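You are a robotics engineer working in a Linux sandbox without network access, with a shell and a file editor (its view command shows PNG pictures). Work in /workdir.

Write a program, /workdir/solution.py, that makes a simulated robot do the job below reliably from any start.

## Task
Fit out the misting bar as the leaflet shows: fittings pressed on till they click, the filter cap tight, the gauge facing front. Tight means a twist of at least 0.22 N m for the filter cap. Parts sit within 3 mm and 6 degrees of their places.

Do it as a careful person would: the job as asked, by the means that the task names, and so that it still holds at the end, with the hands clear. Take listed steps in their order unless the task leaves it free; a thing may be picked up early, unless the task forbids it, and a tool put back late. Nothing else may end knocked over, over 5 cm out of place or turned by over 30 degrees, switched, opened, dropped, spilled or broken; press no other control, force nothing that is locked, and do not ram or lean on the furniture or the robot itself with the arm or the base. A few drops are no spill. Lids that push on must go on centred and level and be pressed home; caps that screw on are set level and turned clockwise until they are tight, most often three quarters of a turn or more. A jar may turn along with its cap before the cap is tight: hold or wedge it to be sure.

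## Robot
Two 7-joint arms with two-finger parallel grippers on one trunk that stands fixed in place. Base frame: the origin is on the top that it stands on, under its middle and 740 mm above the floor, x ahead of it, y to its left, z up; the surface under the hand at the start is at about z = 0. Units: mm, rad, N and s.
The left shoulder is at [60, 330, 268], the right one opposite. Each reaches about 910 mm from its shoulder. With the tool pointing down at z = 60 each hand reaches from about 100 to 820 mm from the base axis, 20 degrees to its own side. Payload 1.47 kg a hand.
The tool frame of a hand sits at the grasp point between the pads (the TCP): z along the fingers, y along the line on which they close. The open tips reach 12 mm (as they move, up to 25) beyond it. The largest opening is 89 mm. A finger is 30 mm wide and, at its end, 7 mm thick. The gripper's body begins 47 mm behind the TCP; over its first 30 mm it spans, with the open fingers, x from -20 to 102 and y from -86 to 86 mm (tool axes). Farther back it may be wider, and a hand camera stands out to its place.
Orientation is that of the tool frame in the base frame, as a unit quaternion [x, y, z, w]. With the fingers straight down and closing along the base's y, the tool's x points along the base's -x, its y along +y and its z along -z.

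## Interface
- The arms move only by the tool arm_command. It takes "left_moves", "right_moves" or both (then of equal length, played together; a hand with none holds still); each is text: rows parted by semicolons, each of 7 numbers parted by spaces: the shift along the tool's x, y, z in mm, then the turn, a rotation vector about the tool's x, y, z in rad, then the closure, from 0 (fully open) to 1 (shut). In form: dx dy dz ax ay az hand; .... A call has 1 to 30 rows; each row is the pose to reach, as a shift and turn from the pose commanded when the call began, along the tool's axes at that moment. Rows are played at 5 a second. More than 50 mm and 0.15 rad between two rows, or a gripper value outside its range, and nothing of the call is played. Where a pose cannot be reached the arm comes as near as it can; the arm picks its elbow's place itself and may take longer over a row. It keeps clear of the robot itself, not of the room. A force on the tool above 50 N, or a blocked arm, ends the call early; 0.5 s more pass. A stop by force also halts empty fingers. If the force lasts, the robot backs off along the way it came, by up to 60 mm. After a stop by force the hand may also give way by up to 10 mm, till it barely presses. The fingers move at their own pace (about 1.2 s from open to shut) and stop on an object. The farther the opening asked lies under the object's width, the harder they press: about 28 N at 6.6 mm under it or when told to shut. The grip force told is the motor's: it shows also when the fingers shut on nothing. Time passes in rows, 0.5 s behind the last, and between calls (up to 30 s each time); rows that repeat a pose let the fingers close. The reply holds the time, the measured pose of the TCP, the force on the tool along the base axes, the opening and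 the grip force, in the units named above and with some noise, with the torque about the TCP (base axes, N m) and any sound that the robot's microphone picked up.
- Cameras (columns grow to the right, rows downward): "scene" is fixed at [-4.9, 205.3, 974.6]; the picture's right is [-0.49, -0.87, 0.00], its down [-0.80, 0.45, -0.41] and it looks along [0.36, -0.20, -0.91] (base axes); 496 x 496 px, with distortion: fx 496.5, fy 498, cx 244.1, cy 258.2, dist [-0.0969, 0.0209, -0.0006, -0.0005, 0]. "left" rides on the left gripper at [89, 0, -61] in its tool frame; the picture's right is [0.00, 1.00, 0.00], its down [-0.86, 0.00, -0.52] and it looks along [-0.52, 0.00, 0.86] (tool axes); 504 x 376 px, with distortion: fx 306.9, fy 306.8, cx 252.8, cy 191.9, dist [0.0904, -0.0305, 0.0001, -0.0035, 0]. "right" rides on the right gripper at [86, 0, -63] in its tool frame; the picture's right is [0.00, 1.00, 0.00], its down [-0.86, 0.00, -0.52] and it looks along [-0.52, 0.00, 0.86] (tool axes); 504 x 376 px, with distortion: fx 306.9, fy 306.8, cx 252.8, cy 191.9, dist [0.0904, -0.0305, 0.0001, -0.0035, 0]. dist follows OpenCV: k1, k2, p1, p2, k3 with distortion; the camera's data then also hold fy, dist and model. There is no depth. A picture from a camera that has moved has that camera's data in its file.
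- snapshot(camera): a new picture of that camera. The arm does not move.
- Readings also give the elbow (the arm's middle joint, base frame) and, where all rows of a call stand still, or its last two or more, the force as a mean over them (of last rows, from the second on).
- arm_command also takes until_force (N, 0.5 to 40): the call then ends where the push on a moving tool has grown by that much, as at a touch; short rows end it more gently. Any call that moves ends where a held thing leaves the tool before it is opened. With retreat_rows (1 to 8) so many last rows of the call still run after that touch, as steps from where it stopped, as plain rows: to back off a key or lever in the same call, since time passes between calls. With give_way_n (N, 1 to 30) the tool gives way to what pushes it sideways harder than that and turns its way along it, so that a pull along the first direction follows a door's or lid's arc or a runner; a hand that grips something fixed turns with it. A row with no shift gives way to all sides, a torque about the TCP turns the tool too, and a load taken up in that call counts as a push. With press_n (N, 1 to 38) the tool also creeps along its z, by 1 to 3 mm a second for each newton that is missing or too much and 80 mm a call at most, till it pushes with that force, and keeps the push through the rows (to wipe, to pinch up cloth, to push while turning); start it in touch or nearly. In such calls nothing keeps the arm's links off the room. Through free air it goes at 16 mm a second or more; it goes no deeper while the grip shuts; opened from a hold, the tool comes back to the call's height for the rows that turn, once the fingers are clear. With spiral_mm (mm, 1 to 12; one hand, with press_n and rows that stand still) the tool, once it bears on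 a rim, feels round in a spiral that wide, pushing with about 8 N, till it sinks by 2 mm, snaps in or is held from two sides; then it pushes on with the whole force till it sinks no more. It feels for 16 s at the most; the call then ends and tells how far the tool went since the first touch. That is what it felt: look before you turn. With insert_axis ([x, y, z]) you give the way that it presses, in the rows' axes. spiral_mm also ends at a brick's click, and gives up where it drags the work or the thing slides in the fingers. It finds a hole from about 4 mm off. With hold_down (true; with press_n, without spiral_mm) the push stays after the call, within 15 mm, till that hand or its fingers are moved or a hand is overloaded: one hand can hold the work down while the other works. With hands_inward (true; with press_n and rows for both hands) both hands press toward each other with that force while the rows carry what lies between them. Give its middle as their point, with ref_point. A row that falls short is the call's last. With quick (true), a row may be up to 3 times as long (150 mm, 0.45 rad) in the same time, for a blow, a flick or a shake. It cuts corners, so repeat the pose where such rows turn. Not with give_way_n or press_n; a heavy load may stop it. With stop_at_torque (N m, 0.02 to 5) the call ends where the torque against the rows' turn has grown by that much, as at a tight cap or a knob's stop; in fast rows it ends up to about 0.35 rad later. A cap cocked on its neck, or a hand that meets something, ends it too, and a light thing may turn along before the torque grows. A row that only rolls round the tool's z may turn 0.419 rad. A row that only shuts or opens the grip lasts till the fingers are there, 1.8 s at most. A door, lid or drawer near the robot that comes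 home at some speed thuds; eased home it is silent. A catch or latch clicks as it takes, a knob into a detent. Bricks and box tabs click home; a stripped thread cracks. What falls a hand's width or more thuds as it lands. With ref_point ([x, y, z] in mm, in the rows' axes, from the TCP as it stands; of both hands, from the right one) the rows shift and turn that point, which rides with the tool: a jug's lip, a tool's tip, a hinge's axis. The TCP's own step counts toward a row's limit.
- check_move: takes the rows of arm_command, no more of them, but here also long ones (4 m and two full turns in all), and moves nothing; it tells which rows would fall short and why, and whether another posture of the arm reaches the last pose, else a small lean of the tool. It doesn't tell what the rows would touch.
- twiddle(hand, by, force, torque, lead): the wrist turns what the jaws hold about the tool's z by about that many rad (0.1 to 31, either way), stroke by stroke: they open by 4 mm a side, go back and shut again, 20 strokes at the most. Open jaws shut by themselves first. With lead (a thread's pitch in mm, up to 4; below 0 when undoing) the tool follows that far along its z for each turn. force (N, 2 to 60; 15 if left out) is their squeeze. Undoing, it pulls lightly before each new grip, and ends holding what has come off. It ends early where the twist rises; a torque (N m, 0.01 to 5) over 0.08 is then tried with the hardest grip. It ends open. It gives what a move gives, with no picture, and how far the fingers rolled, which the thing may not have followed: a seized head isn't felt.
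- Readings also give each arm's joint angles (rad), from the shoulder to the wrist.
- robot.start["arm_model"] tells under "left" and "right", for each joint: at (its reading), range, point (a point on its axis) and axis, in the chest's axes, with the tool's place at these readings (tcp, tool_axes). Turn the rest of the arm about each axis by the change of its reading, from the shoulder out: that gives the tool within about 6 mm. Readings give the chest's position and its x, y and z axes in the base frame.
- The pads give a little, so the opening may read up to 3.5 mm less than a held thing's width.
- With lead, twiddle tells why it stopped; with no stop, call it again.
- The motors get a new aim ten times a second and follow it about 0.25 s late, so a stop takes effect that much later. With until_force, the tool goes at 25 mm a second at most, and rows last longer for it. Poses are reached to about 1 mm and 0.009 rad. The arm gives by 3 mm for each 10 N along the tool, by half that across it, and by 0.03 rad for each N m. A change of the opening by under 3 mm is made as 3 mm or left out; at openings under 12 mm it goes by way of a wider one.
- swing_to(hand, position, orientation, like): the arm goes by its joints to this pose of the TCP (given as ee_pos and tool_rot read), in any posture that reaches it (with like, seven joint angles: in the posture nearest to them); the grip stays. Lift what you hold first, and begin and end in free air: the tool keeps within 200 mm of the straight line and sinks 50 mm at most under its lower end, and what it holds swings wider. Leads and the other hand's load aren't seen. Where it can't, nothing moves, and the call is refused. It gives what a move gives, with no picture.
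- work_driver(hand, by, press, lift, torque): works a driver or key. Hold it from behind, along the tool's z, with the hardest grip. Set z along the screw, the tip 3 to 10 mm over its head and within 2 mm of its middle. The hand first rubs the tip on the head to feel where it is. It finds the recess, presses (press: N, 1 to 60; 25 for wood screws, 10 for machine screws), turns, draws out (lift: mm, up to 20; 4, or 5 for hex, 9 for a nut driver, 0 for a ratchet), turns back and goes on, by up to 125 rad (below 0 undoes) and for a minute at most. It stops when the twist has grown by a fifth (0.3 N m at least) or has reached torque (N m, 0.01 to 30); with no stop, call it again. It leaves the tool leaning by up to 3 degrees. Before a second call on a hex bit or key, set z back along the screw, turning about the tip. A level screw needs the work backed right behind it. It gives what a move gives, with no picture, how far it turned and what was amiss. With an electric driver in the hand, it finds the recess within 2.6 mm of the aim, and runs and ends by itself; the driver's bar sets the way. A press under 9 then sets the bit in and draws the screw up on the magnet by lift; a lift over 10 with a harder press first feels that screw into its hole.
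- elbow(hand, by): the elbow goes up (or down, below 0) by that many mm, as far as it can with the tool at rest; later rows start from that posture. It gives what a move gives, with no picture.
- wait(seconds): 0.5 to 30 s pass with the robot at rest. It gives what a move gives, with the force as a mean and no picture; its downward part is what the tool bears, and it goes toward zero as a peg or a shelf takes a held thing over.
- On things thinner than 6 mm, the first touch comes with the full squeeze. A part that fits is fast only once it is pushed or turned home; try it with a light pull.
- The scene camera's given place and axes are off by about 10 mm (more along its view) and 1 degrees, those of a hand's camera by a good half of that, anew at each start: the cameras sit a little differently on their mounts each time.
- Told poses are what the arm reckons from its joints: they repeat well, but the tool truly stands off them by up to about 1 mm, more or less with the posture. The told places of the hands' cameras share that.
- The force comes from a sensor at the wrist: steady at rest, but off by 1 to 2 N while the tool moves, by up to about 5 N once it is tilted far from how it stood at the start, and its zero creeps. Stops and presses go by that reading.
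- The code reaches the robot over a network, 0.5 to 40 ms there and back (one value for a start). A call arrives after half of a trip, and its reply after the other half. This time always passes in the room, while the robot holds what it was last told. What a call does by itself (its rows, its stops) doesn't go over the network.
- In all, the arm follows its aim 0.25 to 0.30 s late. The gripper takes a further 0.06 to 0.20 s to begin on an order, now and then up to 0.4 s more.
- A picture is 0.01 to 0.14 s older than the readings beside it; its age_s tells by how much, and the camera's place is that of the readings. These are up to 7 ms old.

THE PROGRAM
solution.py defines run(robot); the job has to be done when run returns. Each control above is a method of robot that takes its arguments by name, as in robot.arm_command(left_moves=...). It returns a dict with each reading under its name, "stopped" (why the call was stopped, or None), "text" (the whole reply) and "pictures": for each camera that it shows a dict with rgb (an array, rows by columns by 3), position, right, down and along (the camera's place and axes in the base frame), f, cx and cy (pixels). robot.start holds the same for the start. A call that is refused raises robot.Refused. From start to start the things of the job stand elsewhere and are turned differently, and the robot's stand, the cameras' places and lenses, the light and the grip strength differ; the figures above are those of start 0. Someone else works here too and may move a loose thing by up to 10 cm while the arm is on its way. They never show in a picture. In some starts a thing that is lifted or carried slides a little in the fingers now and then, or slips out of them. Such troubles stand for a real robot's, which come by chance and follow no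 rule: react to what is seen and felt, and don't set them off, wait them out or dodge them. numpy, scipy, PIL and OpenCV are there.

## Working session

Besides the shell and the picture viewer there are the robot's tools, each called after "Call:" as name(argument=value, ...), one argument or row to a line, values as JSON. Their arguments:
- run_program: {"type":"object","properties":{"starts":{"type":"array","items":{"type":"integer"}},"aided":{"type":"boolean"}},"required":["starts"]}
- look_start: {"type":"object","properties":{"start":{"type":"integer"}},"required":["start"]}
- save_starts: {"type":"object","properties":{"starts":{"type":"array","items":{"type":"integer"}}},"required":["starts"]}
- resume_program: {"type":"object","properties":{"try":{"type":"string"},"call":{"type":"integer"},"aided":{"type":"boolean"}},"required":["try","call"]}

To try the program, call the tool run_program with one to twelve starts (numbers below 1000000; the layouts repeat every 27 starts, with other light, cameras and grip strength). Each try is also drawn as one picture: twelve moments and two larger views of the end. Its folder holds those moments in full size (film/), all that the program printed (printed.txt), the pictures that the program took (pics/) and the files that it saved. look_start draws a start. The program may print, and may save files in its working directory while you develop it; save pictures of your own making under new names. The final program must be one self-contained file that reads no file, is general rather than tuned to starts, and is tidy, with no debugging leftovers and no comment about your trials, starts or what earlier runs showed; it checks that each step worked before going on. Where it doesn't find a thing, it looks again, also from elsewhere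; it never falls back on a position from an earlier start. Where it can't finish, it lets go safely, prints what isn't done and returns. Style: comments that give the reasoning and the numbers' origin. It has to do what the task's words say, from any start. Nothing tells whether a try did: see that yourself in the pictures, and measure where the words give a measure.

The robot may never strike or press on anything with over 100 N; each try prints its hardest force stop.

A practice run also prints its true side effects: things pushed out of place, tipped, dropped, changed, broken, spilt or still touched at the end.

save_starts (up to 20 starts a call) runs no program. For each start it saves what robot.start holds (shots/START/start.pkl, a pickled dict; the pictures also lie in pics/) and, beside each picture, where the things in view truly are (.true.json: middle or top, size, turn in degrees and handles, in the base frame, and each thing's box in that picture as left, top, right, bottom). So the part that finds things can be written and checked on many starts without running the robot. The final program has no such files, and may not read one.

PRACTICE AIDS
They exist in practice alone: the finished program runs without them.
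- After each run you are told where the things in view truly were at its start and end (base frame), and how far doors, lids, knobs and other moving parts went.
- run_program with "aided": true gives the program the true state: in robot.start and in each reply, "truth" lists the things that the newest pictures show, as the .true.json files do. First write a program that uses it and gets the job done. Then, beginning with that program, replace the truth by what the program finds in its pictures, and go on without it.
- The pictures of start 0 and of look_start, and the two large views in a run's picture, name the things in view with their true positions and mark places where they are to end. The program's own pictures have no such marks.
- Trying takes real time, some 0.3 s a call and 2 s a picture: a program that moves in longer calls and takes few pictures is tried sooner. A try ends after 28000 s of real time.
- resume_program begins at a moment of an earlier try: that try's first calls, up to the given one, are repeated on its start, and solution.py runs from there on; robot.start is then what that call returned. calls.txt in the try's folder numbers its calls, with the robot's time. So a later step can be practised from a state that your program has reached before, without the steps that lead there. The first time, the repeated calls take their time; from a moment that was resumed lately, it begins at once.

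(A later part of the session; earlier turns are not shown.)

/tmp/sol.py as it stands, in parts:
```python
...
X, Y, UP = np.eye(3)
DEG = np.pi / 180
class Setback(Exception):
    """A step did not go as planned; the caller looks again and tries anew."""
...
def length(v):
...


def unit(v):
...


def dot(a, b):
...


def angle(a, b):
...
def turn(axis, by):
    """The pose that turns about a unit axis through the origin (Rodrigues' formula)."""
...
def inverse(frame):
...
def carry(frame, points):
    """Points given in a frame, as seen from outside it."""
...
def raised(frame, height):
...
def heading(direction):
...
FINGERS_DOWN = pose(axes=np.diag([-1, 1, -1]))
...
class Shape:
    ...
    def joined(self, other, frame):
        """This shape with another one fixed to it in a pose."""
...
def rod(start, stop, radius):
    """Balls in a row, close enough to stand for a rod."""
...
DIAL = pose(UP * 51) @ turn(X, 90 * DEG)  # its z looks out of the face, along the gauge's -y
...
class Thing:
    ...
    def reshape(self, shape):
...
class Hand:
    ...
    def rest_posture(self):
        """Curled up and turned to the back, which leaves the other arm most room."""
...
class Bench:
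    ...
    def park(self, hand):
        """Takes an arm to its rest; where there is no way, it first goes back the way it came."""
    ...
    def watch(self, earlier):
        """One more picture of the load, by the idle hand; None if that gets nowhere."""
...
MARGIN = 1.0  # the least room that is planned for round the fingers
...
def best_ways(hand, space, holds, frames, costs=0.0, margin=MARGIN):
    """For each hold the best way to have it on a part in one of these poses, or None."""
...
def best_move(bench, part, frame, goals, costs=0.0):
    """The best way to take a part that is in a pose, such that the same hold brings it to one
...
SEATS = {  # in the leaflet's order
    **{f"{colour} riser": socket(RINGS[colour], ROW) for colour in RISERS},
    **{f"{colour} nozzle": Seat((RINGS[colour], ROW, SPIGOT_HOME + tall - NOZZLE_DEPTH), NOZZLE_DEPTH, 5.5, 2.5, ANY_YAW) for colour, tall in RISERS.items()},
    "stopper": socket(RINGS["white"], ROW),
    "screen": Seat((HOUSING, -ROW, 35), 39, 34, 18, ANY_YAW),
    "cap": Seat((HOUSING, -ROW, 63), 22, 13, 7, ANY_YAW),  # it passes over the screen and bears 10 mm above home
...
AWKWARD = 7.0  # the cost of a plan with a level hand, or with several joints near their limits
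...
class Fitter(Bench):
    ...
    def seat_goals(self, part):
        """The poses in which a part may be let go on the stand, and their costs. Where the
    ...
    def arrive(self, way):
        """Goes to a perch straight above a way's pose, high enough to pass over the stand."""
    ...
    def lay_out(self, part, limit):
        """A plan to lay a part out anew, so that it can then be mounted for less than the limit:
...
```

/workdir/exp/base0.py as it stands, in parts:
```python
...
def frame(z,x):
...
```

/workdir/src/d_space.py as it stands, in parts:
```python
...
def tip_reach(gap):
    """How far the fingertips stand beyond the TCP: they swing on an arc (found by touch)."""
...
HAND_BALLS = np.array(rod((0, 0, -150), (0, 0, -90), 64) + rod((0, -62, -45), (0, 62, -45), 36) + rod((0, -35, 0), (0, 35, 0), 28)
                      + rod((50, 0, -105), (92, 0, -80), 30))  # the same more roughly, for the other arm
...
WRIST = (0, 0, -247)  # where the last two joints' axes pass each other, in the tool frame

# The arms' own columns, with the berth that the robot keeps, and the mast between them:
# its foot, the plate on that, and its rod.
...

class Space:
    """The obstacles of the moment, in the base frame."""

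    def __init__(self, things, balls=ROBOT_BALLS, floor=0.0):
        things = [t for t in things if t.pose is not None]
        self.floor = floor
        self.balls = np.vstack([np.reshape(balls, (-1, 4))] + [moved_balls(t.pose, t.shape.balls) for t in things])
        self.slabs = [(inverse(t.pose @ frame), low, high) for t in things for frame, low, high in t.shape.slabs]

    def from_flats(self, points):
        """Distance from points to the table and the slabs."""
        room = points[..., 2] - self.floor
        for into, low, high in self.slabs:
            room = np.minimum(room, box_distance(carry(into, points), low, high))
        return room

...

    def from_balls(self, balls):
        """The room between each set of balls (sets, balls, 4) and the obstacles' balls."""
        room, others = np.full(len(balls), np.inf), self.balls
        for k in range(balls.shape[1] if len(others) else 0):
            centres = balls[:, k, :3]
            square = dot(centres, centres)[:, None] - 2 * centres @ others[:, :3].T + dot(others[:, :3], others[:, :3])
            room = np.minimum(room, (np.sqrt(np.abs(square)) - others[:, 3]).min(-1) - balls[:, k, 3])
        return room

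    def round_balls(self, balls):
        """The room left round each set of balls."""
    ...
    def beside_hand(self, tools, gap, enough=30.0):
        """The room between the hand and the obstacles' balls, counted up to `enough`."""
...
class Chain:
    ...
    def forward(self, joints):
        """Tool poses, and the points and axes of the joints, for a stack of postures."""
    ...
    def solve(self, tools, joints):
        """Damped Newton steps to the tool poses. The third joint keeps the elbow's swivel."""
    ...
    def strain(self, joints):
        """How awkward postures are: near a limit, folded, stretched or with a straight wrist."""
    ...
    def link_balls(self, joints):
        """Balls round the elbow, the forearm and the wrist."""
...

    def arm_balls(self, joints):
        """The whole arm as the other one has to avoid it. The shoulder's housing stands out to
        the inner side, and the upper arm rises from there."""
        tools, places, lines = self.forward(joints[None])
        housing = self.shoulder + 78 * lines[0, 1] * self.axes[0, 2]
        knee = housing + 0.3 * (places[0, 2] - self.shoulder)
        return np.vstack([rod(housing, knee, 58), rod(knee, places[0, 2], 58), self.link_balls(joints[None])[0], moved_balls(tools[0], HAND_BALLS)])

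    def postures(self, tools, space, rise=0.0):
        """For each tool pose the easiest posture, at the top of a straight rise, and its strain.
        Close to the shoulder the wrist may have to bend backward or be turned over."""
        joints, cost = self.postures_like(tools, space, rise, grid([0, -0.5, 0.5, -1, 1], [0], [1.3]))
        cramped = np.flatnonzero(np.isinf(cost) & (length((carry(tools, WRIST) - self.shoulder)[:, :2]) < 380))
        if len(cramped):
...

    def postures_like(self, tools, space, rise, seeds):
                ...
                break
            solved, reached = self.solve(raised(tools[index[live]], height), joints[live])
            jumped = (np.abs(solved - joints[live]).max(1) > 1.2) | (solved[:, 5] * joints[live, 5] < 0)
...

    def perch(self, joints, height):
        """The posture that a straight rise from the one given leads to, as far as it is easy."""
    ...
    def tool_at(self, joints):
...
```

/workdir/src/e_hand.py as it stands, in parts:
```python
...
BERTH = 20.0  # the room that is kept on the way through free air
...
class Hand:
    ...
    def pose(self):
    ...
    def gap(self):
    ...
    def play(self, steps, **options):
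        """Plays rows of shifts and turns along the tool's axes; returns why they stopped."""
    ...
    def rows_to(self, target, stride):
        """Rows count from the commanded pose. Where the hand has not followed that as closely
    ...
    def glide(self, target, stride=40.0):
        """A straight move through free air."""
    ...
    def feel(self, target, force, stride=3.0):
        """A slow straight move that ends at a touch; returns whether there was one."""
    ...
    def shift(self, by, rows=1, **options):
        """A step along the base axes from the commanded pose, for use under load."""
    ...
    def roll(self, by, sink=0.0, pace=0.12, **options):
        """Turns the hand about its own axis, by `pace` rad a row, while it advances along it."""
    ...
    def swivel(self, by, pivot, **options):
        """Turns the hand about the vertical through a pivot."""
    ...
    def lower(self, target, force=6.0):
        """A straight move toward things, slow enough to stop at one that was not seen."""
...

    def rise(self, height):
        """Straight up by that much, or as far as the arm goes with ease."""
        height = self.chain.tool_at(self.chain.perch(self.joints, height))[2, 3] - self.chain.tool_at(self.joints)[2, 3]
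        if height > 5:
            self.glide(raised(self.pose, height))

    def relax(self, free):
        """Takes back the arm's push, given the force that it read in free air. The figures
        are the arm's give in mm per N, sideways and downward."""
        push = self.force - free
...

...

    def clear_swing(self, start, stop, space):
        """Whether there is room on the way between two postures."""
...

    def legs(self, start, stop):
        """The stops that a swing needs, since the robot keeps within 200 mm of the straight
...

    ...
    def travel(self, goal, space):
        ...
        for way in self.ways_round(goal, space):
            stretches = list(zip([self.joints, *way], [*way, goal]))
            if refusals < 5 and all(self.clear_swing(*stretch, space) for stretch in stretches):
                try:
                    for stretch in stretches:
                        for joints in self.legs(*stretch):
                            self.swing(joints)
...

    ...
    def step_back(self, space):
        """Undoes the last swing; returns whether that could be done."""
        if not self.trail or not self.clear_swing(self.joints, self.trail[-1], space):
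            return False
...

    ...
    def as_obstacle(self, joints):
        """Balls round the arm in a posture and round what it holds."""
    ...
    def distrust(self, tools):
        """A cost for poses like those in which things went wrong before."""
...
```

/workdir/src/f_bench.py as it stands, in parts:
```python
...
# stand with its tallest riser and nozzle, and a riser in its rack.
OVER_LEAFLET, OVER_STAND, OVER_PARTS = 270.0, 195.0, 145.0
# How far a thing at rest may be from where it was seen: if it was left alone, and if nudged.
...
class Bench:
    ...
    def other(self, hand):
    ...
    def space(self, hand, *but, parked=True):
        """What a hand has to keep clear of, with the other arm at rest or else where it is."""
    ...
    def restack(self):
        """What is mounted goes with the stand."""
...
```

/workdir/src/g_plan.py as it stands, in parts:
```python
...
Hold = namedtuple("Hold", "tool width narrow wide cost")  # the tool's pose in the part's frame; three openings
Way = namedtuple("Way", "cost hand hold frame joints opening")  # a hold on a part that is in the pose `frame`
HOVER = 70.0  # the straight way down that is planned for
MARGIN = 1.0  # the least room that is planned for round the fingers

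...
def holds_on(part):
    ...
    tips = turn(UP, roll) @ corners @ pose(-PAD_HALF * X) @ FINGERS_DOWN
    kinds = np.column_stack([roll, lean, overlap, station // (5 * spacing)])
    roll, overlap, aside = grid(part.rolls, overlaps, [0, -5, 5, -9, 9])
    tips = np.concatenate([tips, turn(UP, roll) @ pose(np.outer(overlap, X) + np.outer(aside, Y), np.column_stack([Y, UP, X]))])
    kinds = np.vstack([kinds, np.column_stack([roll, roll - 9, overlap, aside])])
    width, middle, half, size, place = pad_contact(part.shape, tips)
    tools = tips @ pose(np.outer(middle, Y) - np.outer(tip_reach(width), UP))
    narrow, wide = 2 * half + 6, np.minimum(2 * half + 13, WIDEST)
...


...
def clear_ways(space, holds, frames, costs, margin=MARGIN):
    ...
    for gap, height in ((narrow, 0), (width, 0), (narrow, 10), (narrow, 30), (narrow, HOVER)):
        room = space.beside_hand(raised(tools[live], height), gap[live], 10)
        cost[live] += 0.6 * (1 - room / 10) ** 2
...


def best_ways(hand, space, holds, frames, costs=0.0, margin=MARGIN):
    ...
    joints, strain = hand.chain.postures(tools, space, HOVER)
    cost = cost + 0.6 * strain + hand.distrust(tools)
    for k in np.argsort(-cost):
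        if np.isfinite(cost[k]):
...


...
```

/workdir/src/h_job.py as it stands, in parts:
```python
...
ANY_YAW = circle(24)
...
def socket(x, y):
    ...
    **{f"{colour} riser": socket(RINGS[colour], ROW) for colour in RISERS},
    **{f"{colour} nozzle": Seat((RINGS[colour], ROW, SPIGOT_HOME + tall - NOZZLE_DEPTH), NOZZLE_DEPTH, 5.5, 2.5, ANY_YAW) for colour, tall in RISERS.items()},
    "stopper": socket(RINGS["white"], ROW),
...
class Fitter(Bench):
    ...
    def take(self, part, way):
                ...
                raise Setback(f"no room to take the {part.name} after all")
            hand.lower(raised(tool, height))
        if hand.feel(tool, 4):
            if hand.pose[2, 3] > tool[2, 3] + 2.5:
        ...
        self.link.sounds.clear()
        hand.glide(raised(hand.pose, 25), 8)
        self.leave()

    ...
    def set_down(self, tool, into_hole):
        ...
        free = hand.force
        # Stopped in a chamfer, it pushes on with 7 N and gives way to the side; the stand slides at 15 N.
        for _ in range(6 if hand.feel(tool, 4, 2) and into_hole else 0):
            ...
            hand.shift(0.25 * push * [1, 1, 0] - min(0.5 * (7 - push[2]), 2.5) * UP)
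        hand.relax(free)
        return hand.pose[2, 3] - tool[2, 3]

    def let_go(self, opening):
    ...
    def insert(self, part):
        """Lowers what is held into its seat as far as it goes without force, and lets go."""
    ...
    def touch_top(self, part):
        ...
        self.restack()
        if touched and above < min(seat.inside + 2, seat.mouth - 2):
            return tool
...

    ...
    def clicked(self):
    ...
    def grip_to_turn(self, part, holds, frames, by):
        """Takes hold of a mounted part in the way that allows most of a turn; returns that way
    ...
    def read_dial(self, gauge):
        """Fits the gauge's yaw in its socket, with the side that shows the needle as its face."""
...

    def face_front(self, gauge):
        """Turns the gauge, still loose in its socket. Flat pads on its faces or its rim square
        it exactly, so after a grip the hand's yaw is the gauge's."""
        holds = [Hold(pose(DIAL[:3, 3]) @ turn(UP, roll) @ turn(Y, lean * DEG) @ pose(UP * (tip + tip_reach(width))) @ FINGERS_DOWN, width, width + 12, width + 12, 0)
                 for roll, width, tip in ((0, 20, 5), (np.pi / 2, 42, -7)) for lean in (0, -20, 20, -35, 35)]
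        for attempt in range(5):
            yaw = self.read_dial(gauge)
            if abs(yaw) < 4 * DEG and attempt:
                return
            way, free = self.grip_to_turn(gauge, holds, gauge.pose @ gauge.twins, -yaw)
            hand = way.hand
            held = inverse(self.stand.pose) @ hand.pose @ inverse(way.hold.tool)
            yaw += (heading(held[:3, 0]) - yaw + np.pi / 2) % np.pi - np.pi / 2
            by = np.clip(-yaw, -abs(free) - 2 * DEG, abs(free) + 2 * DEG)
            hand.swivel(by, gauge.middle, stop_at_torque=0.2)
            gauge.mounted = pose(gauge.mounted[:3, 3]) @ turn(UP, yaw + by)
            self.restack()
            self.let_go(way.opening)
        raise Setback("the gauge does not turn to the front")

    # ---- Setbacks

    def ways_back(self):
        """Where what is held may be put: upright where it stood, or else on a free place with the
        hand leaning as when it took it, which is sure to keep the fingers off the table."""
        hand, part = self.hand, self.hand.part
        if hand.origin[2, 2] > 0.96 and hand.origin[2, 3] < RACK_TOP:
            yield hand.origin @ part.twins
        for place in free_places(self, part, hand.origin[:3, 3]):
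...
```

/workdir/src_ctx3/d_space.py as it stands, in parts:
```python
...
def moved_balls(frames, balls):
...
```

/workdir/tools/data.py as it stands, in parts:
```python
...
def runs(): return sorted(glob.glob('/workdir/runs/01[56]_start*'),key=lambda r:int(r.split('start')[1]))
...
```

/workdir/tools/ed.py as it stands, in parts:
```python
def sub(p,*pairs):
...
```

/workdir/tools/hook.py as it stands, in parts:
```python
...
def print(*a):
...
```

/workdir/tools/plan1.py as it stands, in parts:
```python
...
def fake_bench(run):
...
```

```bash
cd /workdir; rm -rf src_ctx8; cp -r src src_ctx8; grep -n "Space(" src/*.py; cat tools/ed.py; cat tools/plan1.py tools/plan4.py; cat tools/build.sh tools/par.sh tools/tr.sh; cat tools/hook.py
```

```text
src/c_vision.py:393:        space = Space(others)
src/c_vision.py:415:    resting = None if thing.flat else laid_down(thing, frame, Space(others))
src/c_vision.py:428:    space = Space(others)
src/c_vision.py:490:    clear_of_known = Space(known, floor=-np.inf).round_points(feet) > 25
src/f_bench.py:42:        return Space(self.things(*but), np.vstack([ROBOT_BALLS, other.as_obstacle(joints)]), self.floor)
src/f_bench.py:258:        resting = laid_down(part, part.pose, Space(self.things(part)))
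src/g_plan.py:53:    alone = Space([], np.insert(part.shape.points[::5], 3, 0, axis=1), -np.inf)
src/g_plan.py:121:    least = np.where((tips[..., 2] - Space(bench.things()).ground(tips)).min(-1) > 0, lean_cost(placed), np.inf).min(0)
src/g_plan.py:139:    space = Space(bench.things(part))
src/g_plan.py:142:    room, elbow_room = space.from_balls(np.insert(places, 3, 0, axis=1)[:, None]), Space([], floor=-np.inf).round_points(places)
src/h_job.py:156:        racked = part.spigot > 0 and frames[0, 2, 2] > 0.96 and Space(self.things()).ground(frames[0, :3, 3]) == RACK_TOP
def sub(p,*pairs):
    p='/workdir/src/'+p if '/' not in p else p
    s=open(p).read()
    for a,b in pairs:
        if isinstance(a,tuple):
            i=s.index(a[0]); j=s.index(a[1],i) if a[1] else len(s); s=s[:i]+b+s[j:]
        else:
            assert a in s,(p,a); s=s.replace(a,b)
    open(p,'w').write(s)
exec(open('/workdir/tools/dev.py').read())
class FakeRobot:
    Refused=Exception
    def __init__(s,n): s.start=pickle.load(open(f'/workdir/shots/{n}/start.pkl','rb'))
def fake_bench(run):
    n=int(run.split('start')[1]); b=Fitter(FakeRobot(n)); L,T=load(run); LAB=pickle.load(open(run+'/label.pkl','rb'))
    b.stand,b.boards,b.leaflet,_=furniture(T); b.floor=0
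    for x,p in zip(b.boards,LAB['boards']): x.pose=p
    for p in b.parts:
        p.pose=LAB[p.name]
        p.holds = holds_on(p)
        if p.pose[2,2]<.9: p.pose=raised(p.pose,-hovering(p,p.pose,Space(b.things(p))))
    return b
def desc(w):
    t=w.frame@w.hold.tool
    return f"{w.hand.side[0]} c{w.cost:.1f} phi{angle(w.hold.tool[:3,2],-UP)/DEG:.0f} lean{angle(t[:3,2],-UP)/DEG:.0f}{'u' if t[2,0]>0 else 'd'} w{w.hold.width:.0f} o{w.opening:.0f} h{w.hold.cost:.1f}"
if __name__=='__main__':
  for run in runs()[int(sys.argv[1])::2]:
    b=fake_bench(run); P={p.name:p for p in b.parts}; print(run[-8:],b.stand.pose[:2,3],round(heading(b.stand.pose[:3,0])/DEG))
    for n in SEATS:
        p=P[n]; t0=time.time(); w=best_move(b,p,p.pose,*b.seat_goals(p)); 
        if w: out=desc(w); b.hand=w.hand
        else:
            try: m,w,f=b.rearrange(p); out='RELAY '+m.name+' '+desc(w)+str(f[0,:3,3])
            except Setback as e: out='FAIL '+str(e)
        t1=time.time()
        p.mounted=pose(SEATS[n].foot); b.restack()
        try: pr=desc(b.best_way_on(p,pressing_holds(p.shape.corners[:,2].max()),b.home(p)@turn(UP,ANY_YAW)))[:17]
        except Setback as e: pr='FAIL press'
        print(f'   {n:14}{t1-t0:.1f}s',out,'| press',pr,flush=True)
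exec(open('/workdir/tools/plan1.py').read().split("if __name__")[0])
def put(b,h,q,gap=None):
    t=h.chain.tool_at(q); r=b.link.reply=dict(b.link.reply)
    r[h.side+'_joint angles']=q; r[h.side+'_ee_pos']=t[:3,3]; r[h.side+'_tool_rot']=Rotation.from_matrix(t[:3,:3]).as_quat()
    if gap is not None: r[h.side+'_finger_gap']=gap
class V: pass
def fake_swing(b,h):
    def swing(q): h.n+=1; put(b,h,q)
    h.swing=swing; h.n=0
for run in runs()[int(sys.argv[1])::2]:
    b=fake_bench(run); P={p.name:p for p in b.parts}; print(run[-8:],b.stand.pose[:2,3].round(),round(heading(b.stand.pose[:3,0])/DEG))
    for h in b.hands: fake_swing(b,h); put(b,h,h.rest_posture())
    def snap(h):
        v=V(); v.hand=h; v.eye=(h.pose@h.mount)[:3,3]; return v
    b.snap=snap; line=[]
    for n in SEATS:
        p=P[n]; t0=time.time(); w=best_move(b,p,p.pose,*b.seat_goals(p)); out=''
        if not w:
            try:
                m,w,f=b.rearrange(p); out=f'RELAY {m.name} c{w.cost:.0f} '; m.pose=f[0]; w=best_move(b,p,p.pose,*b.seat_goals(p))
            except Setback as e: out='FAIL '
        if w:
            h=b.hand=w.hand; h.part,h.hold,h.grasp=p,w.hold,inverse(w.hold.tool); p.pose=None
            way,=best_ways(h,b.space(h),[h.hold],*b.seat_goals(p),MARGIN-2.5); seat=SEATS[n]
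            q=h.chain.solve(raised(way.frame@h.hold.tool,seat.foot[2]+seat.mouth+20-way.frame[2,3])[None],way.joints[None])[0][0]; put(b,h,q,w.hold.width)
            out+=f"{h.side[0]}{w.cost:.0f}"; taken=[snap(h)]; o=b.other(h); o.n=0; c=(h.pose@h.grasp)[:3,3]; t1=time.time(); S=[]
            for k in range(2):
                v=b.watch(taken)
                if v: taken.append(v); S.append(unit(c-v.eye))
            out+=f" v{len(S)}"+(f" {angle(*S)/DEG:.0f}d" if len(S)==2 else '')+' e'+'/'.join(f"{np.arcsin(-s[2])/DEG:.0f}" for s in S)
            try: b.park(o)
            except Setback: out+=' NOPARK'
            out+=f" s{o.n}"; h.part=None; put(b,h,h.rest_posture(),88); put(b,o,o.rest_posture())
        b.stand.reshape(b.stand.shape.joined(p.shape,pose(SEATS[n].foot))); b.parts.remove(p)
        line.append(f"{n[0]+n.split()[1][0] if ' ' in n else n[:3]}:{out}")
    print('   ',' | '.join(line),flush=True)
#!/bin/bash
cd /workdir
if [ "$1" = final ]; then cat src/[a-z]_*.py > solution.py; else shift; cat src/[a-z]_*.py "$@" tools/hook.py > solution.py; fi
python3 -m py_compile solution.py && wc -l solution.py
#!/bin/bash
export OMP_NUM_THREADS=1 OPENBLAS_NUM_THREADS=1
f=$1; shift
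python3 $f 0 "$@" > /tmp/o0 2>&1 & python3 $f 1 "$@" > /tmp/o1 2>&1; wait; cat /tmp/o0 /tmp/o1
#!/bin/bash
# tr.sh RUN FROM TO [all]
f=$(ls -d /workdir/runs/$1*|head -1)/trace.txt
if [ -n "$4" ]; then pat="^$"; else pat="swing\|snapshot\|still_there(\|check_grasp(\|spot(\|set_down("; fi
awk -v a=$2 -v b=$3 '$1>=a && $1<=b' $f | grep -v "$pat" | sed 's/ c *[0-9]* / /; s/  */ /g; s/arm_c //; s/; the commanded pose is now the measured one//' | cut -c1-190


# ======== development tracing (not part of the final program)
import pickle as _pickle, time as _time, traceback as _tb
_LOG, _DEPTH, _OUT, _T = [], [0], open("trace.txt", "w"), [0.0]
_NAMES = {'cap': 'filter cap', 'tap': 'tap grip', 'coupling': 'hose coupling', 'gauge': 'pressure gauge', 'screen': 'filter screen', 'stopper': 'end stopper', 'stand': 'misting bar stand', 'leaflet': 'leaflet'}
for _c in ('red', 'green', 'yellow'):
    _NAMES[_c + ' riser'] = _c + ' riser pipe'; _NAMES[_c + ' nozzle'] = _c + ' mist nozzle'
_TRUTH, _BENCH = {}, []
def _v(a, n=1): return "[" + " ".join(f"{x:.{n}f}" for x in np.ravel(a)) + "]"
def _say(s):
    _OUT.write(f"{len(_LOG):4d} t{_T[0]:6.1f} c{_time.process_time():5.0f} " + "  " * _DEPTH[0] + s + "\n"); _OUT.flush()
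def _short(a):
    if isinstance(a, Thing): return a.name
    if isinstance(a, Hand): return a.side
    if isinstance(a, Way):
        t = a.frame @ a.hold.tool
        return f"<{a.hand.side[0]} c{a.cost:.1f} phi{angle(a.hold.tool[:3,2],-UP)/DEG:.0f} lean{angle(t[:3,2],-UP)/DEG:.0f}{'u' if t[2,0]>0 else 'd'} w{a.hold.width:.0f} o{a.opening:.0f} h{a.hold.cost:.1f} q{_v(a.joints)}>"
    if isinstance(a, (bool, np.bool_, str)) or a is None: return str(a)
    if isinstance(a, (int, float)): return f"{a:.2f}"
    if isinstance(a, np.ndarray) and a.shape == (4, 4): return "@" + _v(a[:3, 3])
    if isinstance(a, np.ndarray) and a.size <= 7: return _v(a)
    if isinstance(a, (list, tuple)) and len(a) < 13: return "(" + ",".join(map(_short, a)) + ")"
    return "."
def _err(thing, frame):
    t = _TRUTH.get(_NAMES.get(thing.name))
    if frame is None or t is None: return ""
    if thing.name == 'stand': return f" err{_v(frame[:2,3]-t['centre'][:2])} yaw{(heading(frame[:3,0])/DEG-t['yaw']+180)%360-180:.1f}"
    if thing.flat: return ""
    return f" err{_v(carry(frame,thing.shape.middle)-t['centre'])} tilt {angle(frame[:3,2],UP)/DEG:.1f}/{t.get('tilt')}"
def _state(b):
    h = b.hand
    return dict(corr={x.side: x.correction.copy() for x in b.hands}, held=h.part and (h.part.name, h.grasp.copy(), tuple(h.hold)), hand=h.side, floor=b.floor,
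                casts={x.side: np.median(x.casts, 0) if x.casts else None for x in b.hands}, opening={x.side: x.opening for x in b.hands},
                poses={t.name: None if t.pose is None else t.pose.copy() for t in (b.stand, b.leaflet, *b.parts)}, done=dict(_DONE),
                mounted={t.name: None if t.mounted is None else t.mounted.copy() for t in b.parts},
                boards=[(None if t.pose is None else t.pose.copy(), t.shape.slabs[1][2][1] * 2) for t in b.boards])
def _keep(f):
    def fit_out(self, part):
        _STATES[part.name] = dict(_state(self), call=len(_LOG), clutter=self.clutter[0].shape.balls, mount={x.side: x.mount for x in self.hands})
        _pickle.dump(_STATES, open("states.pkl", "wb"))
        r = f(self, part)
        if r: _DONE[part.name] = part.mounted.copy()
        return r
    return fit_out
_STATES, _DONE = {}, {}
Fitter.fit_out = _keep(Fitter.fit_out)
_init = Fitter.__init__
def _init2(self, robot):
    _init(self, robot); _BENCH[:] = [self]
Fitter.__init__ = _init2
class Spy:
    def __init__(s, robot): s._r, s.start, s.Refused = robot, robot.start, robot.Refused
    def __getattr__(s, name):
        f = getattr(s._r, name)
        def call(**k):
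            try: r = f(**k)
            except s.Refused as e:
                _LOG.append((name, k, str(e))); _say(f"!! {name} refused: {e}"); raise
            _LOG.append((name, k, {**r, 'pictures': {c: {n: v for n, v in p.items() if n != 'rgb'} for c, p in (r.get('pictures') or {}).items()}}))
            _T[0] = r.get('t', _T[0])
            if name == 'snapshot':
                if _BENCH: _LOG[-1][2]['state'] = _state(_BENCH[0])
                tr = r.get('truth') or []
                for t in (tr.get('things', []) if isinstance(tr, dict) else tr): _TRUTH[t['name']] = t
                _say(f". snapshot #{sum(l[0]=='snapshot' for l in _LOG)} {k['camera']}")
            elif name != 'check_move':
                h = k.get('hand') or ('left' if 'left_moves' in k else 'right')
                rows = k.get(h + '_moves', '').split(';')
                opt = {n: v for n, v in k.items() if n not in ('left_moves', 'right_moves', 'hand', 'position', 'orientation', 'like', 'insert_axis')}
                _say(f". {name[:5]} {h[0]} n{len(rows)} {opt or ''} p{_v(r[h+'_ee_pos'])} f{_v(r[h+'_contact_force'])} tz{r[h+'_wrist_torque'][2]:.2f} g{r[h+'_finger_gap']:.1f}"
                     + (f" q{_v(r[h+'_joint angles'])}" if name == 'swing_to' else "") + (f" STOP {r['stopped']}" if r.get('stopped') else "") + (f" HEARD {r['heard']}" if r.get('heard') else ""))
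            return r
        return call
def _trace(cls, names):
    for name in names.split():
        if not hasattr(cls, name): continue
        def wrap(f, name=name):
            def g(self, *a, **k):
                _say(f"{name}({', '.join(map(_short, a))})"); _DEPTH[0] += 1
                try: r = f(self, *a, **k)
                except Exception as e:
                    _DEPTH[0] -= 1; _say(f"{name} XX {type(e).__name__}: {e}"); raise
                _DEPTH[0] -= 1
                extra = ""
                if name == 'find': a = (0, a[0])
                if name in ('spot', 'still_there', 'find'): extra = _err(a[1], a[1].pose) + (" at" + _v(a[1].middle, 0) if a[1].pose is not None else "")
                if name == 'sight_load': extra = _err(self.hand.part, self.hand.pose @ self.hand.grasp) if self.hand.part else ''
                if r is not None or extra: _say(f"{name} -> {_short(r)}{extra}")
                return r
            return g
        setattr(cls, name, wrap(getattr(cls, name)))
_trace(Fitter, "survey adjust_camera spot find still_there take sight_load start_thread in_seat bring_over let_go lay_down insert lay_out mount touch_top press grip_to_turn come_over screw_on read_dial face_front recover seated fit_out inspect set_down free_hand catch_up")
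def _watch(name, show):
    f = globals()[name]
    def g(*a):
        r = f(*a); _say(f"{name}: {show(a, r)}"); return r
    globals()[name] = g
_watch('locate_load', lambda a, r: f"views {len(a[0])} score {r[1]:.2f} foot{_v(r[0][:3,3]-a[2][:3,3])} tilt {angle(r[0][:3,2],a[2][:3,2])/DEG:.1f} each{_v([agreement([v],a[1].shape,r[0])[0] for v in a[0]],2)} doubt {doubt(a[0],a[1].shape,r[0]):.2f}")
_print = print
def print(*a):
    _say("PRINT " + " ".join(map(str, a))); _print(*a)
_run = run
def run(robot):
    try: _run(Spy(robot))
    except BaseException:
        _say(_tb.format_exc()); raise
    finally:
        _pickle.dump(({**robot.start, 'pictures': {c: {n: v for n, v in p.items() if n != 'rgb'} for c, p in robot.start['pictures'].items()}}, _LOG), open("log.pkl", "wb"))
```

```bash
cd /workdir; cat > /tmp/e1.py <<'EOF'
exec(open('tools/ed.py').read())
sub('d_space.py',
(("# The arms' own columns, with", "class Space:"),
'''# The arms' own columns with the berth that the robot keeps round them (probed with check_move:
# it bulges above the foot), and the mast between them: its foot, the plate on that, and its rod.
COLUMNS = np.array([(60., 330, 0), (60, -330, 0)])
COLUMN_BALLS = np.array([(0, 0, 0, 65), (0, 0, 62, 86), *rod(125 * UP, 290 * UP, 73)])
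ROBOT_BALLS = np.vstack([*moved_balls(pose(COLUMNS), COLUMN_BALLS), rod((0, 0, 0), (0, 0, 45), 50), rod((0, 13, 95), (63, 13, 95), 15),
                         rod((0, -13, 95), (63, -13, 95), 15), rod((0, 0, 100), (-150, 0, 700), 30)])
HOVER = 70.0  # the way down to a thing that is planned for


def backed(tools, height):
    """The tool's pose that far up on its way to or from a thing. The way is straight up, but
    beside a column's foot it first slants outward, along the pads, to get round the bulge."""
    away = (tools[..., :3, 3] - COLUMNS[(tools[..., 1, 3] < 0).astype(int)]) * [1, 1, 0]
    slant = 0.45 * min(height, 30) * ((length(away) < 140) & (tools[..., 2, 3] < 45))
    across = tools[..., :3, 1]
    away = unit(away) - across * dot(unit(away), across)[..., None]
    return pose(away * slant[..., None]) @ raised(tools, height)


'''),
('''    """The obstacles of the moment, in the base frame."""

    def __init__(self, things, balls=ROBOT_BALLS, floor=0.0):
        things = [t for t in things if t.pose is not None]
        self.floor = floor
        self.balls = np.vstack([np.reshape(balls, (-1, 4))] + [moved_balls(t.pose, t.shape.balls) for t in things])
''','''    """The obstacles of the moment, in the base frame. The other arm gets 20 mm of padding,
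    without which the robot refuses to pass it."""

    def __init__(self, things, balls=ROBOT_BALLS, floor=0.0, arm=np.zeros((0, 4))):
        things = [t for t in things if t.pose is not None]
        self.floor, self.arm = floor, arm
        self.balls = np.vstack([balls, arm + [0, 0, 0, 20]] + [moved_balls(t.pose, t.shape.balls) for t in things])
'''),
('''    def from_balls(self, balls):
        """The room between each set of balls (sets, balls, 4) and the obstacles' balls."""
        room, others = np.full(len(balls), np.inf), self.balls
        for k in range(balls.shape[1] if len(others) else 0):
            centres = balls[:, k, :3]
            square = dot(centres, centres)[:, None] - 2 * centres @ others[:, :3].T + dot(others[:, :3], others[:, :3])
            room = np.minimum(room, (np.sqrt(np.abs(square)) - others[:, 3]).min(-1) - balls[:, k, 3])
        return room
''','''    def from_balls(self, balls):
        return room_between(balls, self.balls)
'''),
('''class Space:''','''def room_between(sets, others):
    """The room between each set of balls (sets, balls, 4) and some other balls."""
    room = np.full(len(sets), np.inf)
    for k in range(sets.shape[1] if len(others) else 0):
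        centres = sets[:, k, :3]
        square = dot(centres, centres)[:, None] - 2 * centres @ others[:, :3].T + dot(others[:, :3], others[:, :3])
        room = np.minimum(room, (np.sqrt(np.abs(square)) - others[:, 3]).min(-1) - sets[:, k, 3])
    return room


class Space:'''),
(("    def arm_balls(self, joints):", "    def postures(self"),
'''    def upper_balls(self, joints):
        """Balls round the shoulder's housing, which stands out to the inner side, and round the
        upper arm, which rises from there."""
        _, places, lines = self.forward(joints)
        housing = self.shoulder + 78 * lines[:, 1] * self.axes[0, 2]
        knee = housing + 0.3 * (places[:, 2] - self.shoulder)
        centres = np.concatenate([np.linspace(housing, knee, 3, endpoint=False), np.linspace(knee, places[:, 2], 6)])
        return np.insert(np.swapaxes(centres, 0, 1), 3, 58, axis=2)

    def arm_balls(self, joints):
        """The whole arm as the other one has to avoid it."""
        return np.vstack([self.upper_balls(joints[None])[0], self.link_balls(joints[None])[0], moved_balls(self.tool_at(joints), HAND_BALLS)])

'''),
("For each tool pose the easiest posture, at the top of a straight rise, and its strain.","For each tool pose the easiest posture, at the top of a rise from it, and its strain."),
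("self.solve(raised(tools[index[live]], height), joints[live])","self.solve(backed(tools[index[live]], height), joints[live])"),
)
sub('e_hand.py',
(("    def rise(self, height):","    def relax("),
'''    def rise(self, height):
        """Straight up by that much, or as far as the arm goes with ease. The way up from a
        thing, which was planned for, is gone in any case."""
        easy = self.chain.tool_at(self.chain.perch(self.joints, height))[2, 3] - self.chain.tool_at(self.joints)[2, 3]
        height = max(easy, min(height, HOVER - 20))
        if height > 5 and self.play(self.rows_to(raised(self.pose, height), 40)):
            raise Setback(f"the {self.side} hand was stopped on its way up")

'''),
(("    def clear_swing(self","    def legs("),
'''    def clear_swings(self, way, space):
        """Whether there is room for swinging through these postures."""
        stretches = zip([self.joints, *way], way)
        joints = np.vstack([np.linspace(start, stop, 3 + int(np.abs(stop - start).max() / 0.1)) for start, stop in stretches])
        if self.part is not None and np.any((np.abs(joints[:, 5]) < 0.2) & (np.abs(np.cos(joints[:, 4])) < 0.6)):
            return False  # with a load the robot does not pass this singular posture
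        room = np.min([self.room(self.chain.forward(joints)[0], space), space.round_balls(self.chain.link_balls(joints)),
                       room_between(self.chain.upper_balls(joints), space.arm) + BERTH], 0)
        # The two ends are what they are, but from there on the room has to grow.
        growth = 1.5 * np.arange(len(room)) - 4
        return np.all(room >= np.minimum(BERTH, np.minimum(room[0] + growth, room[-1] + growth[::-1])))

'''),
('''            stretches = list(zip([self.joints, *way], [*way, goal]))
            if refusals < 5 and all(self.clear_swing(*stretch, space) for stretch in stretches):
                try:
                    for stretch in stretches:
''','''            if refusals < 5 and self.clear_swings([*way, goal], space):
                try:
                    for stretch in zip([self.joints, *way], [*way, goal]):
'''),
("not self.clear_swing(self.joints, self.trail[-1], space)","not self.clear_swings(self.trail[-1:], space)"),
)
sub('f_bench.py',
("270.0, 195.0, 145.0","270.0, 210.0, 145.0"),
("Space(self.things(*but), np.vstack([ROBOT_BALLS, other.as_obstacle(joints)]), self.floor)","Space(self.things(*but), floor=self.floor, arm=other.as_obstacle(joints))"),
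)
sub('g_plan.py',
("HOVER = 70.0  # the straight way down that is planned for\n",""),
("space.beside_hand(raised(tools[live], height), gap[live], 10)","space.beside_hand(backed(tools[live], height), gap[live], 10)"),
('''    kinds = np.column_stack([roll, lean, overlap, station // (5 * spacing)])
''','''    kinds = np.column_stack([roll, lean, overlap, station // (5 * spacing)])
    # For getting a part out of a corner, the hand may also lean a little from the foot's side.
    turned_round = (lean > 50 * DEG) & (lean < 80 * DEG)
    tips = np.concatenate([tips, turn(UP, roll[turned_round]) @ pose(tall * UP) @ turn(X, np.pi) @ turn(UP, -roll[turned_round]) @ tips[turned_round]])
    kinds = np.vstack([kinds, kinds[turned_round] * [1, -1, 1, 1]])
'''),
('''    cost = cost + 0.6 * strain + hand.distrust(tools)
''','''    # A wrist near the other shoulder hems in the arm that is to look on.
    crowding = np.clip((280 - length(carry(tools, WRIST) - hand.chain.shoulder * [1, -1, 1])) / 80, 0, 2)
    cost = cost + 0.6 * strain + crowding + hand.distrust(tools)
'''),
)
sub('h_job.py',
("NOZZLE_DEPTH, 5.5, 2.5, ANY_YAW)","NOZZLE_DEPTH, 7.5, 2.5, ANY_YAW)"),
("            hand.lower(raised(tool, height))\n","            hand.lower(backed(tool, height))\n"),
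("        hand.glide(raised(hand.pose, 25), 8)\n","        hand.glide(backed(hand.pose, 30), 8)\n"),
(("        # Stopped in a chamfer, it pushes on","        hand.relax(free)"),
'''        # Stopped in a chamfer, it pushes on and gives way to the side: first with 7 N, then, since
        # a nozzle rubs from its mouth on, with a little less than the 15 N at which the stand slides.
        for force in (7, 7, 7, 10, 13, 13, 13) if hand.feel(tool, 4, 2) and into_hole else ():
            push, above = hand.force - free, hand.pose[2, 3] - tool[2, 3]
            if above < 1 or self.clicked():
                break
            hand.shift(0.25 * push * [1, 1, 0] - min(0.5 * (force - push[2]), 2.5) * UP)
'''),
("above < min(seat.inside + 2, seat.mouth - 2)","above < seat.inside + 3"),
(("    def face_front(self","    # ---- Setbacks"),
'''    def face_front(self, gauge):
        """Turns the gauge, still loose in its socket. Pictures give its yaw only to 8 degrees,
        but flat pads on its two faces square it exactly. So the hand's yaw is taken for the
        gauge's, and the last look only shows that the face is in front and not the back."""
        holds = [Hold(pose(DIAL[:3, 3]) @ turn(Y, lean * DEG) @ pose(UP * (5 + tip_reach(20))) @ FINGERS_DOWN, 20, 32, 32, 0) for lean in (0, -20, 20, -35, 35)]
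        squared = False
        for _ in range(6):
            yaw = self.read_dial(gauge)
            if squared and abs(yaw) < 20 * DEG:
                return
            way, free = self.grip_to_turn(gauge, holds, gauge.pose @ gauge.twins, -yaw)
            hand = way.hand

            def held_yaw(near):
                held = inverse(self.stand.pose) @ hand.pose @ inverse(way.hold.tool)
                return near + (heading(held[:3, 0]) - near + np.pi / 2) % np.pi - np.pi / 2

            yaw = held_yaw(yaw)
            by = np.clip(-yaw, -abs(free) - 2 * DEG, abs(free) + 2 * DEG)
            hand.swivel(by, gauge.middle, stop_at_torque=0.2)
            yaw = held_yaw(yaw + by)
            squared = abs(yaw) < 1.5 * DEG
            gauge.mounted = pose(gauge.mounted[:3, 3]) @ turn(UP, yaw)
            self.restack()
            self.let_go(way.opening)
        raise Setback("the gauge does not turn to the front")

'''),
)
EOF
python3 /tmp/e1.py; tools/build.sh dev; cat tools/dev.py | head -40
```

```text
2493 solution.py
import sys,pickle,time,glob
sys.path.insert(0,'/workdir/tools')
from data import *
from sheet import sheet
import os
exec(''.join(open(f).read() for f in sorted(glob.glob('/workdir/src/[a-z]_*.py'))))
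np.set_printoptions(precision=2,suppress=True,linewidth=190)
class FakeHand:
    def __init__(s,side): s.side=side; s.correction=pose(); s.calibrated=False; s.casts=[]; s.part=None
    def at(s,r): s.pose=pose(r[s.side+'_ee_pos'],Rotation.from_quat(r[s.side+'_tool_rot']).as_matrix()); s.gap=r[s.side+'_finger_gap']; return s
def views_of(run,corr=False):
    L,T=load(run); H={s:FakeHand(s) for s in('left','right')}; V=[]
    if corr:
        C=pickle.load(open(run+'/corr.pkl','rb'))
        for s in H: H[s].correction=C[s]; H[s].calibrated=True
    for tag,h,r,last in L:
        v=View(r['pictures'][h],H[h].at(last),H[h]); v.tag=tag; V.append(v)
    return V,T,H
def flat(t,extra=0): return pose((t['centre'][0],t['centre'][1],0))@turn(UP,t['yaw']*DEG+extra)
def overlay(v,items,zoom=3,size=None,centre=None,others=()):
    im=cv2.resize(v.rgb,None,fx=zoom,fy=zoom,interpolation=cv2.INTER_CUBIC)
    for shape,frame in items:
        o=Outline(v,shape,frame,others)
        for p in v.project(carry(frame,o.points)): cv2.circle(im,tuple(np.int32(np.round((p+.5)*zoom-.5))),0 if zoom<2.1 else 1,(255,0,255),-1)
    if size:
        c=(v.project(centre)+.5)*zoom; im=cv2.getRectSubPix(im,(size,size),(float(c[0]),float(c[1])))
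    return np.ascontiguousarray(im[::-1,::-1])
NAMES={'cap':'filter cap','tap':'tap grip','coupling':'hose coupling','gauge':'pressure gauge','screen':'filter screen','stopper':'end stopper','stand':'misting bar stand','leaflet':'leaflet'}
for c in('red','green','yellow'): NAMES[c+' riser']=c+' riser pipe'; NAMES[c+' nozzle']=c+' mist nozzle'
def err(th,T):
    if th.pose is None: return 'none'
    t=T[NAMES[th.name]] if th.name!='board' else min((T['ware board L'],T['ware board R']),key=lambda t:abs(t['centre'][1]-th.pose[1,3]))
    if th.flat:
        P=flat(t,0 if th.name=='stand' else np.pi/2)
        if th.name=='leaflet': P=P@pose((-96.5,0,0))
        s=step_of(inverse(P)@th.pose); return s[[0,1,5]]*[1,1,57.3]
    return np.r_[th.middle-t['centre'],angle(th.pose[:3,2],UP)/DEG-t['tilt']]
def furniture(T):
    stand,boards,leaflet,parts=make_things()
    stand.pose=flat(T['misting bar stand'])
```

```bash
cd /workdir; cat > tools/plan4.py <<'EOF'
exec(open('/workdir/tools/plan1.py').read().split("if __name__")[0])
def put(b,h,q,gap=None):
    t=h.chain.tool_at(q); r=b.link.reply=dict(b.link.reply)
    r[h.side+'_joint angles']=q; r[h.side+'_ee_pos']=t[:3,3]; r[h.side+'_tool_rot']=Rotation.from_matrix(t[:3,:3]).as_quat()
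    if gap is not None: r[h.side+'_finger_gap']=gap
class V: pass
def fake_swing(b,h):
    def swing(q): h.n+=1; h.trail.append(h.joints); put(b,h,q)
    h.swing=swing; h.n=0
def tryarrive(b,w):
    try: b.arrive(w); return ''
    except Setback as e: put(b,w.hand,w.joints); return ' NOWAY'
for run in runs()[int(sys.argv[1])::2]:
    b=fake_bench(run); P={p.name:p for p in b.parts}; print(run[-8:],b.stand.pose[:2,3].round(),round(heading(b.stand.pose[:3,0])/DEG))
    for h in b.hands: fake_swing(b,h); put(b,h,h.rest_posture())
    def snap(h):
        v=V(); v.hand=h; v.eye=(h.pose@h.mount)[:3,3]; return v
    b.snap=snap; line=[]
    for n in SEATS:
        p=P[n]; t0=time.time(); w=best_move(b,p,p.pose,*b.seat_goals(p)); out=''
        if not w or w.cost>AWKWARD:
            pl=b.lay_out(p,w.cost-1.5 if w else np.inf)
            if pl: out=f'RELAY c{pl[0].cost:.0f} '; p.pose=pl[1][0]; w=best_move(b,p,p.pose,*b.seat_goals(p))
            elif not w: out='FAIL '
        if w:
            h=w.hand; put(b,h,h.joints,w.opening); out+=tryarrive(b,w); b.hand=h; h.part,h.hold,h.grasp=p,w.hold,inverse(w.hold.tool); p.pose=None; put(b,h,h.joints,w.hold.width)
            way,=best_ways(h,b.space(h),[h.hold],*b.seat_goals(p),MARGIN-2.5); seat=SEATS[n]; out+=tryarrive(b,way).replace('WAY','CARRY')
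            q=h.chain.solve(raised(way.frame@h.hold.tool,seat.foot[2]+seat.mouth+20-way.frame[2,3])[None],way.joints[None])[0][0]; put(b,h,q,w.hold.width)
            out+=f"{h.side[0]}{w.cost:.0f}"; taken=[snap(h)]; o=b.other(h); o.n=0; c=(h.pose@h.grasp)[:3,3]; t1=time.time(); S=[]
            for k in range(2):
                v=b.watch(taken)
                if v: taken.append(v); S.append(unit(c-v.eye))
            out+=(f" V{len(S)}" if len(S)<2 else f" {angle(*S)/DEG:.0f}d")
            try: b.park(o)
            except Setback: out+=' NOPARK'
            out+=f" s{o.n}"; h.part=None; put(b,h,h.chain.perch(way.joints,100),w.opening); put(b,o,o.rest_posture())
        b.stand.reshape(b.stand.shape.joined(p.shape,pose(SEATS[n].foot))); b.parts.remove(p)
        line.append(f"{n[0]+n.split()[1][0] if ' ' in n else n[:3]}:{out}")
    print('   ','|'.join(line),flush=True)
EOF
time tools/par.sh tools/plan4.py
```

```text
Still running in the background as job /tmp/bash_jobs.1000/47030cb682a6 (pid 2281).
```

```bash
cat /tmp/o0 /tmp/o1
```

```text
5_start1 [268.   6.] -22
    gr:l2 47d s6|yr:l1 73d s10|rr:r3 81d s7|gn:RELAY c2 r4 98d s8|yn:l4 66d s7|rn:r4 37d s9|sto:r6 V1 s4|scr:l2 75d s6|cap:l2 108d s7|cou:r3 50d s8|tap:r4 70d s8|gau:r5 67d s8
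6_start6 [235. -12.] -3
    gr:l2 54d s5|yr:l1 67d s11|rr:l3 54d s8|gn:RELAY c4 l4 40d s10|yn:r5 59d s7|rn:RELAY c2 l3 40d s5|sto:RELAY c3 r6 59d s8|scr:r4 66d s9|cap:l2 84d s6|cou:l4 33d s11|tap:RELAY c6 l2 72d s6|gau:l1 66d s6
6_start8 [233.   7.] 169
    gr:l2 102d s10|yr:l1 73d s5|rr:RELAY c4 r5 113d s11|gn:RELAY c2 r3 56d s8|yn:l4 52d s5|rn:r3 35d s6|sto:RELAY c2 l5 81d s7|scr:l2 80d s7|cap:l2 79d s8|cou:l3 58d s6|tap:r3 41d s6|gau:r1 123d s12
_start10 [253.  31.] -24
    gr:l2 54d s6|yr:l1 65d s8|rr:r3 78d s8|gn:l4 61d s5|yn:RELAY c2 l4 54d s7|rn:l4 64d s5|sto:RELAY c2 l5 47d s7|scr:l2 52d s6|cap:l2 86d s6|cou:RELAY c2 l3 V1 s6|tap:r2 78d s7|gau:r4 75d s7
_start13 [259. -73.] 5
    gr:l2 65d s9|yr:l1 97d s9|rr:RELAY c3 l3 46d s5|gn:l4 54d s12|yn:RELAY c2 l4 87d s10|rn:l4 69d s6|sto:RELAY c3 l5 47d s8|scr:r4 53d s6|cap:l2 95d s6|cou:RELAY c5 l3 40d s16|tap:RELAY c4 l2 65d s6|gau:r4 68d s7
_start19 [279. 243.] -91
    gr:l2 33d s9|yr:l1 45d s9|rr:l5 V1 s6|gn:RELAY c2 r3 26d s4|yn:l3 41d s6|rn:l3 37d s7|sto:RELAY c2 l4 33d s7|scr:r2 54d s4|cap:r2 50d s5|cou:l4 52d s12|tap:l4 81d s11|gau:l3 54d s6
_start22 [273. 276.] 179
    gr:l2 53d s7|yr:l2 37d s6|rr:RELAY c4 r3 51d s5|gn:RELAY c4 r3 88d s10|yn:RELAY c4 l3 21d s7|rn:l4 33d s7|sto:l7 52d s7|scr:l3 37d s11|cap:l2 45d s10|cou:l2 24d s10|tap:l4 35d s9|gau:r3 15d s5
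6_start3 [270.  61.] 168
    gr:l2 45d s5|yr:l1 74d s6|rr:l5 46d s7|gn:l4 52d s5|yn:l6 48d s7|rn:r6 100d s9|sto:l5 V1 s9|scr:r2 76d s6|cap:l2 86d s9|cou:RELAY c5 l3 56d s6|tap:r3 81d s6|gau:r3 V1 s9
6_start7 [244. -13.] 37
    gr:l2 64d s10|yr:l1 60d s9|rr:l4 55d s7|gn:r3 62d s11|yn:r3 60d s6|rn:l4 V1 s6|sto:RELAY c2 l5 130d s12|scr:l2 88d s10|cap:l2 73d s5|cou:l3 81d s10|tap:l4 60d s6|gau:r3 87d s8
6_start9 [ 252. -143.] 29
    gr:l2 71d s9|yr:l1 86d s10|rr:l3 79d s8|gn:l3 42d s14|yn:r4 46d s8|rn:r3 32d s9|sto:RELAY c2 r6 73d s10|scr:r2 72d s7|cap:r2 77d s7|cou:l3 42d s14|tap:l4 108d s10|gau:r3 51d s6
_start12 [271. -19.] -87
    gr:l2 54d s5|yr:l1 44d s5|rr:r3 56d s7|gn:l5 41d s10|yn:RELAY c2 l3 56d s11|rn:RELAY c3 r4 47d s7|sto:RELAY c3 l4 42d s7|scr:r4 69d s6|cap:l2 39d s5|cou:r3 V1 s8|tap:r4 85d s7|gau:RELAY c3 r3 54d s7
_start16 [ 265. -121.] 90
    gr:l2 93d s8|yr:l1 65d s12|rr:RELAY c3 l3 67d s8|gn:l4 74d s8|yn:r3 V0 s0|rn:r4 31d s7|sto:RELAY c4 r4 62d s7|scr:r4 72d s7|cap:r2 78d s7|cou:r4 32d s10|tap:l2 105d s6|gau:FAIL 
_start20 [271.  36.] 151
    gr:l2 73d s8|yr:l1 72d s6|rr:r7 V0 s0|gn:FAIL |yn:r4 63d s6|rn:r1 98d s6|sto:RELAY c3 r4 73d s8|scr:l2 54d s9|cap:l2 63d s6|cou:l4 28d s5|tap:r2 21d s5|gau:r1 56d s5
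_start24 [272. -11.] -93
    gr:l2 48d s7|yr:l1 39d s6|rr:r4 79d s7|gn:l5 48d s8|yn:l4 70d s9|rn:l3 66d s5|sto:RELAY c4 r4 31d s9|scr:l2 65d s6|cap:l2 46d s6|cou:r3 79d s5|tap:r2 24d s5|gau:r1 59d s8
```

```bash
cd /workdir; ls shots/16 shots/16/pics shots/20/pics; cat > /tmp/t.py <<'EOF'
exec(open('/workdir/tools/plan1.py').read().split("if __name__")[0])
for run,n in (('start16','gauge'),('start22','gauge'),('start20','green nozzle'),('start12','green nozzle')):
    r=[x for x in runs() if x.endswith(run)][0]
    b=fake_bench(r); P={p.name:p for p in b.parts}; p=P[n]
    print(run,n,'\n',p.pose,'middle',p.middle)
    print(' boards',[(x.pose[:2,3],heading(x.pose[:3,0])/DEG) for x in b.boards],'leaflet',b.leaflet.pose[:2,3],heading(b.leaflet.pose[:3,0])/DEG, 'stand',b.stand.pose[:2,3],heading(b.stand.pose[:3,0])/DEG)
    print(' near',[(q.name,q.middle) for q in b.parts if q is not p and length(q.middle-p.middle)<110])
EOF
python3 /tmp/t.py
```

```text
shots/16:
pics
start.pkl

shots/16/pics:
000_left.json
000_left.png
000_left.true.json
000_right.json
000_right.png
000_right.true.json
000_scene.json
000_scene.png
000_scene.true.json

shots/20/pics:
000_left.json
000_left.png
000_left.true.json
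000_right.json
000_right.png
000_right.true.json
000_scene.json
000_scene.png
000_scene.true.json
start16 gauge 
 [[   0.83   -0.47   -0.29  441.39]
 [  -0.27    0.12   -0.96 -391.64]
 [   0.49    0.87   -0.03   28.9 ]
 [   0.      0.      0.      1.  ]] middle [ 430.83 -426.04   27.9 ]
 boards [(array([309.96, 190.22]), np.float64(-0.059994142495386406)), (array([ 310.23, -390.8 ]), np.float64(-1.1587694927689216))] leaflet [487.51 -60.68] 1.0000000000000013 stand [ 265. -121.] 90.0
 near [('screen', array([ 461.19, -377.87,   13.23]))]
start22 gauge 
 [[   0.06    1.      0.02  374.04]
 [  -1.      0.06   -0.   -142.46]
 [  -0.01   -0.02    1.      9.41]
 [   0.      0.      0.      1.  ]] middle [ 374.6  -142.63   45.41]
 boards [(array([310.72, 490.49]), np.float64(-0.0717447368570038)), (array([ 292.97, -101.72]), np.float64(3.0070929000883586))] leaflet [468.51 153.68] -1.0000000000000013 stand [273. 276.] 179.0
 near [('cap', array([ 292.99, -161.  ,   22.63])), ('screen', array([ 382.39, -192.92,   33.2 ]))]
start20 green nozzle 
 [[ -0.01  -0.98   0.21 438.97]
 [ -0.05   0.21   0.98 287.96]
 [ -1.    -0.    -0.05  10.24]
 [  0.     0.     0.     1.  ]] middle [442.28 303.59   9.36]
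 boards [(array([309.68, 289.27]), np.float64(-0.10548849323250763)), (array([ 306.12, -279.09]), np.float64(-4.094973947270855))] leaflet [479.56 -48.37] 2.0000000000000027 stand [271.  36.] 151.0
 near [('green riser', array([389.61, 349.07,  73.91])), ('yellow riser', array([389.45, 289.02,  62.32])), ('coupling', array([426.03, 249.22,  22.14]))]
start12 green nozzle 
 [[ -0.31   0.48   0.82 427.64]
 [  0.17   0.88  -0.44 320.15]
 [ -0.93   0.    -0.36  19.33]
 [  0.     0.     0.     1.  ]] middle [440.8  313.05  13.64]
 boards [(array([308.96, 290.53]), np.float64(-0.030843215200820343)), (array([ 305.99, -292.37]), np.float64(-0.9557470026380644))] leaflet [467.87  -1.41] 4.999999999999995 stand [271. -19.] -87.0
 near [('green riser', array([388.85, 350.43,  74.18])), ('yellow riser', array([388.88, 290.47,  62.56]))]
```

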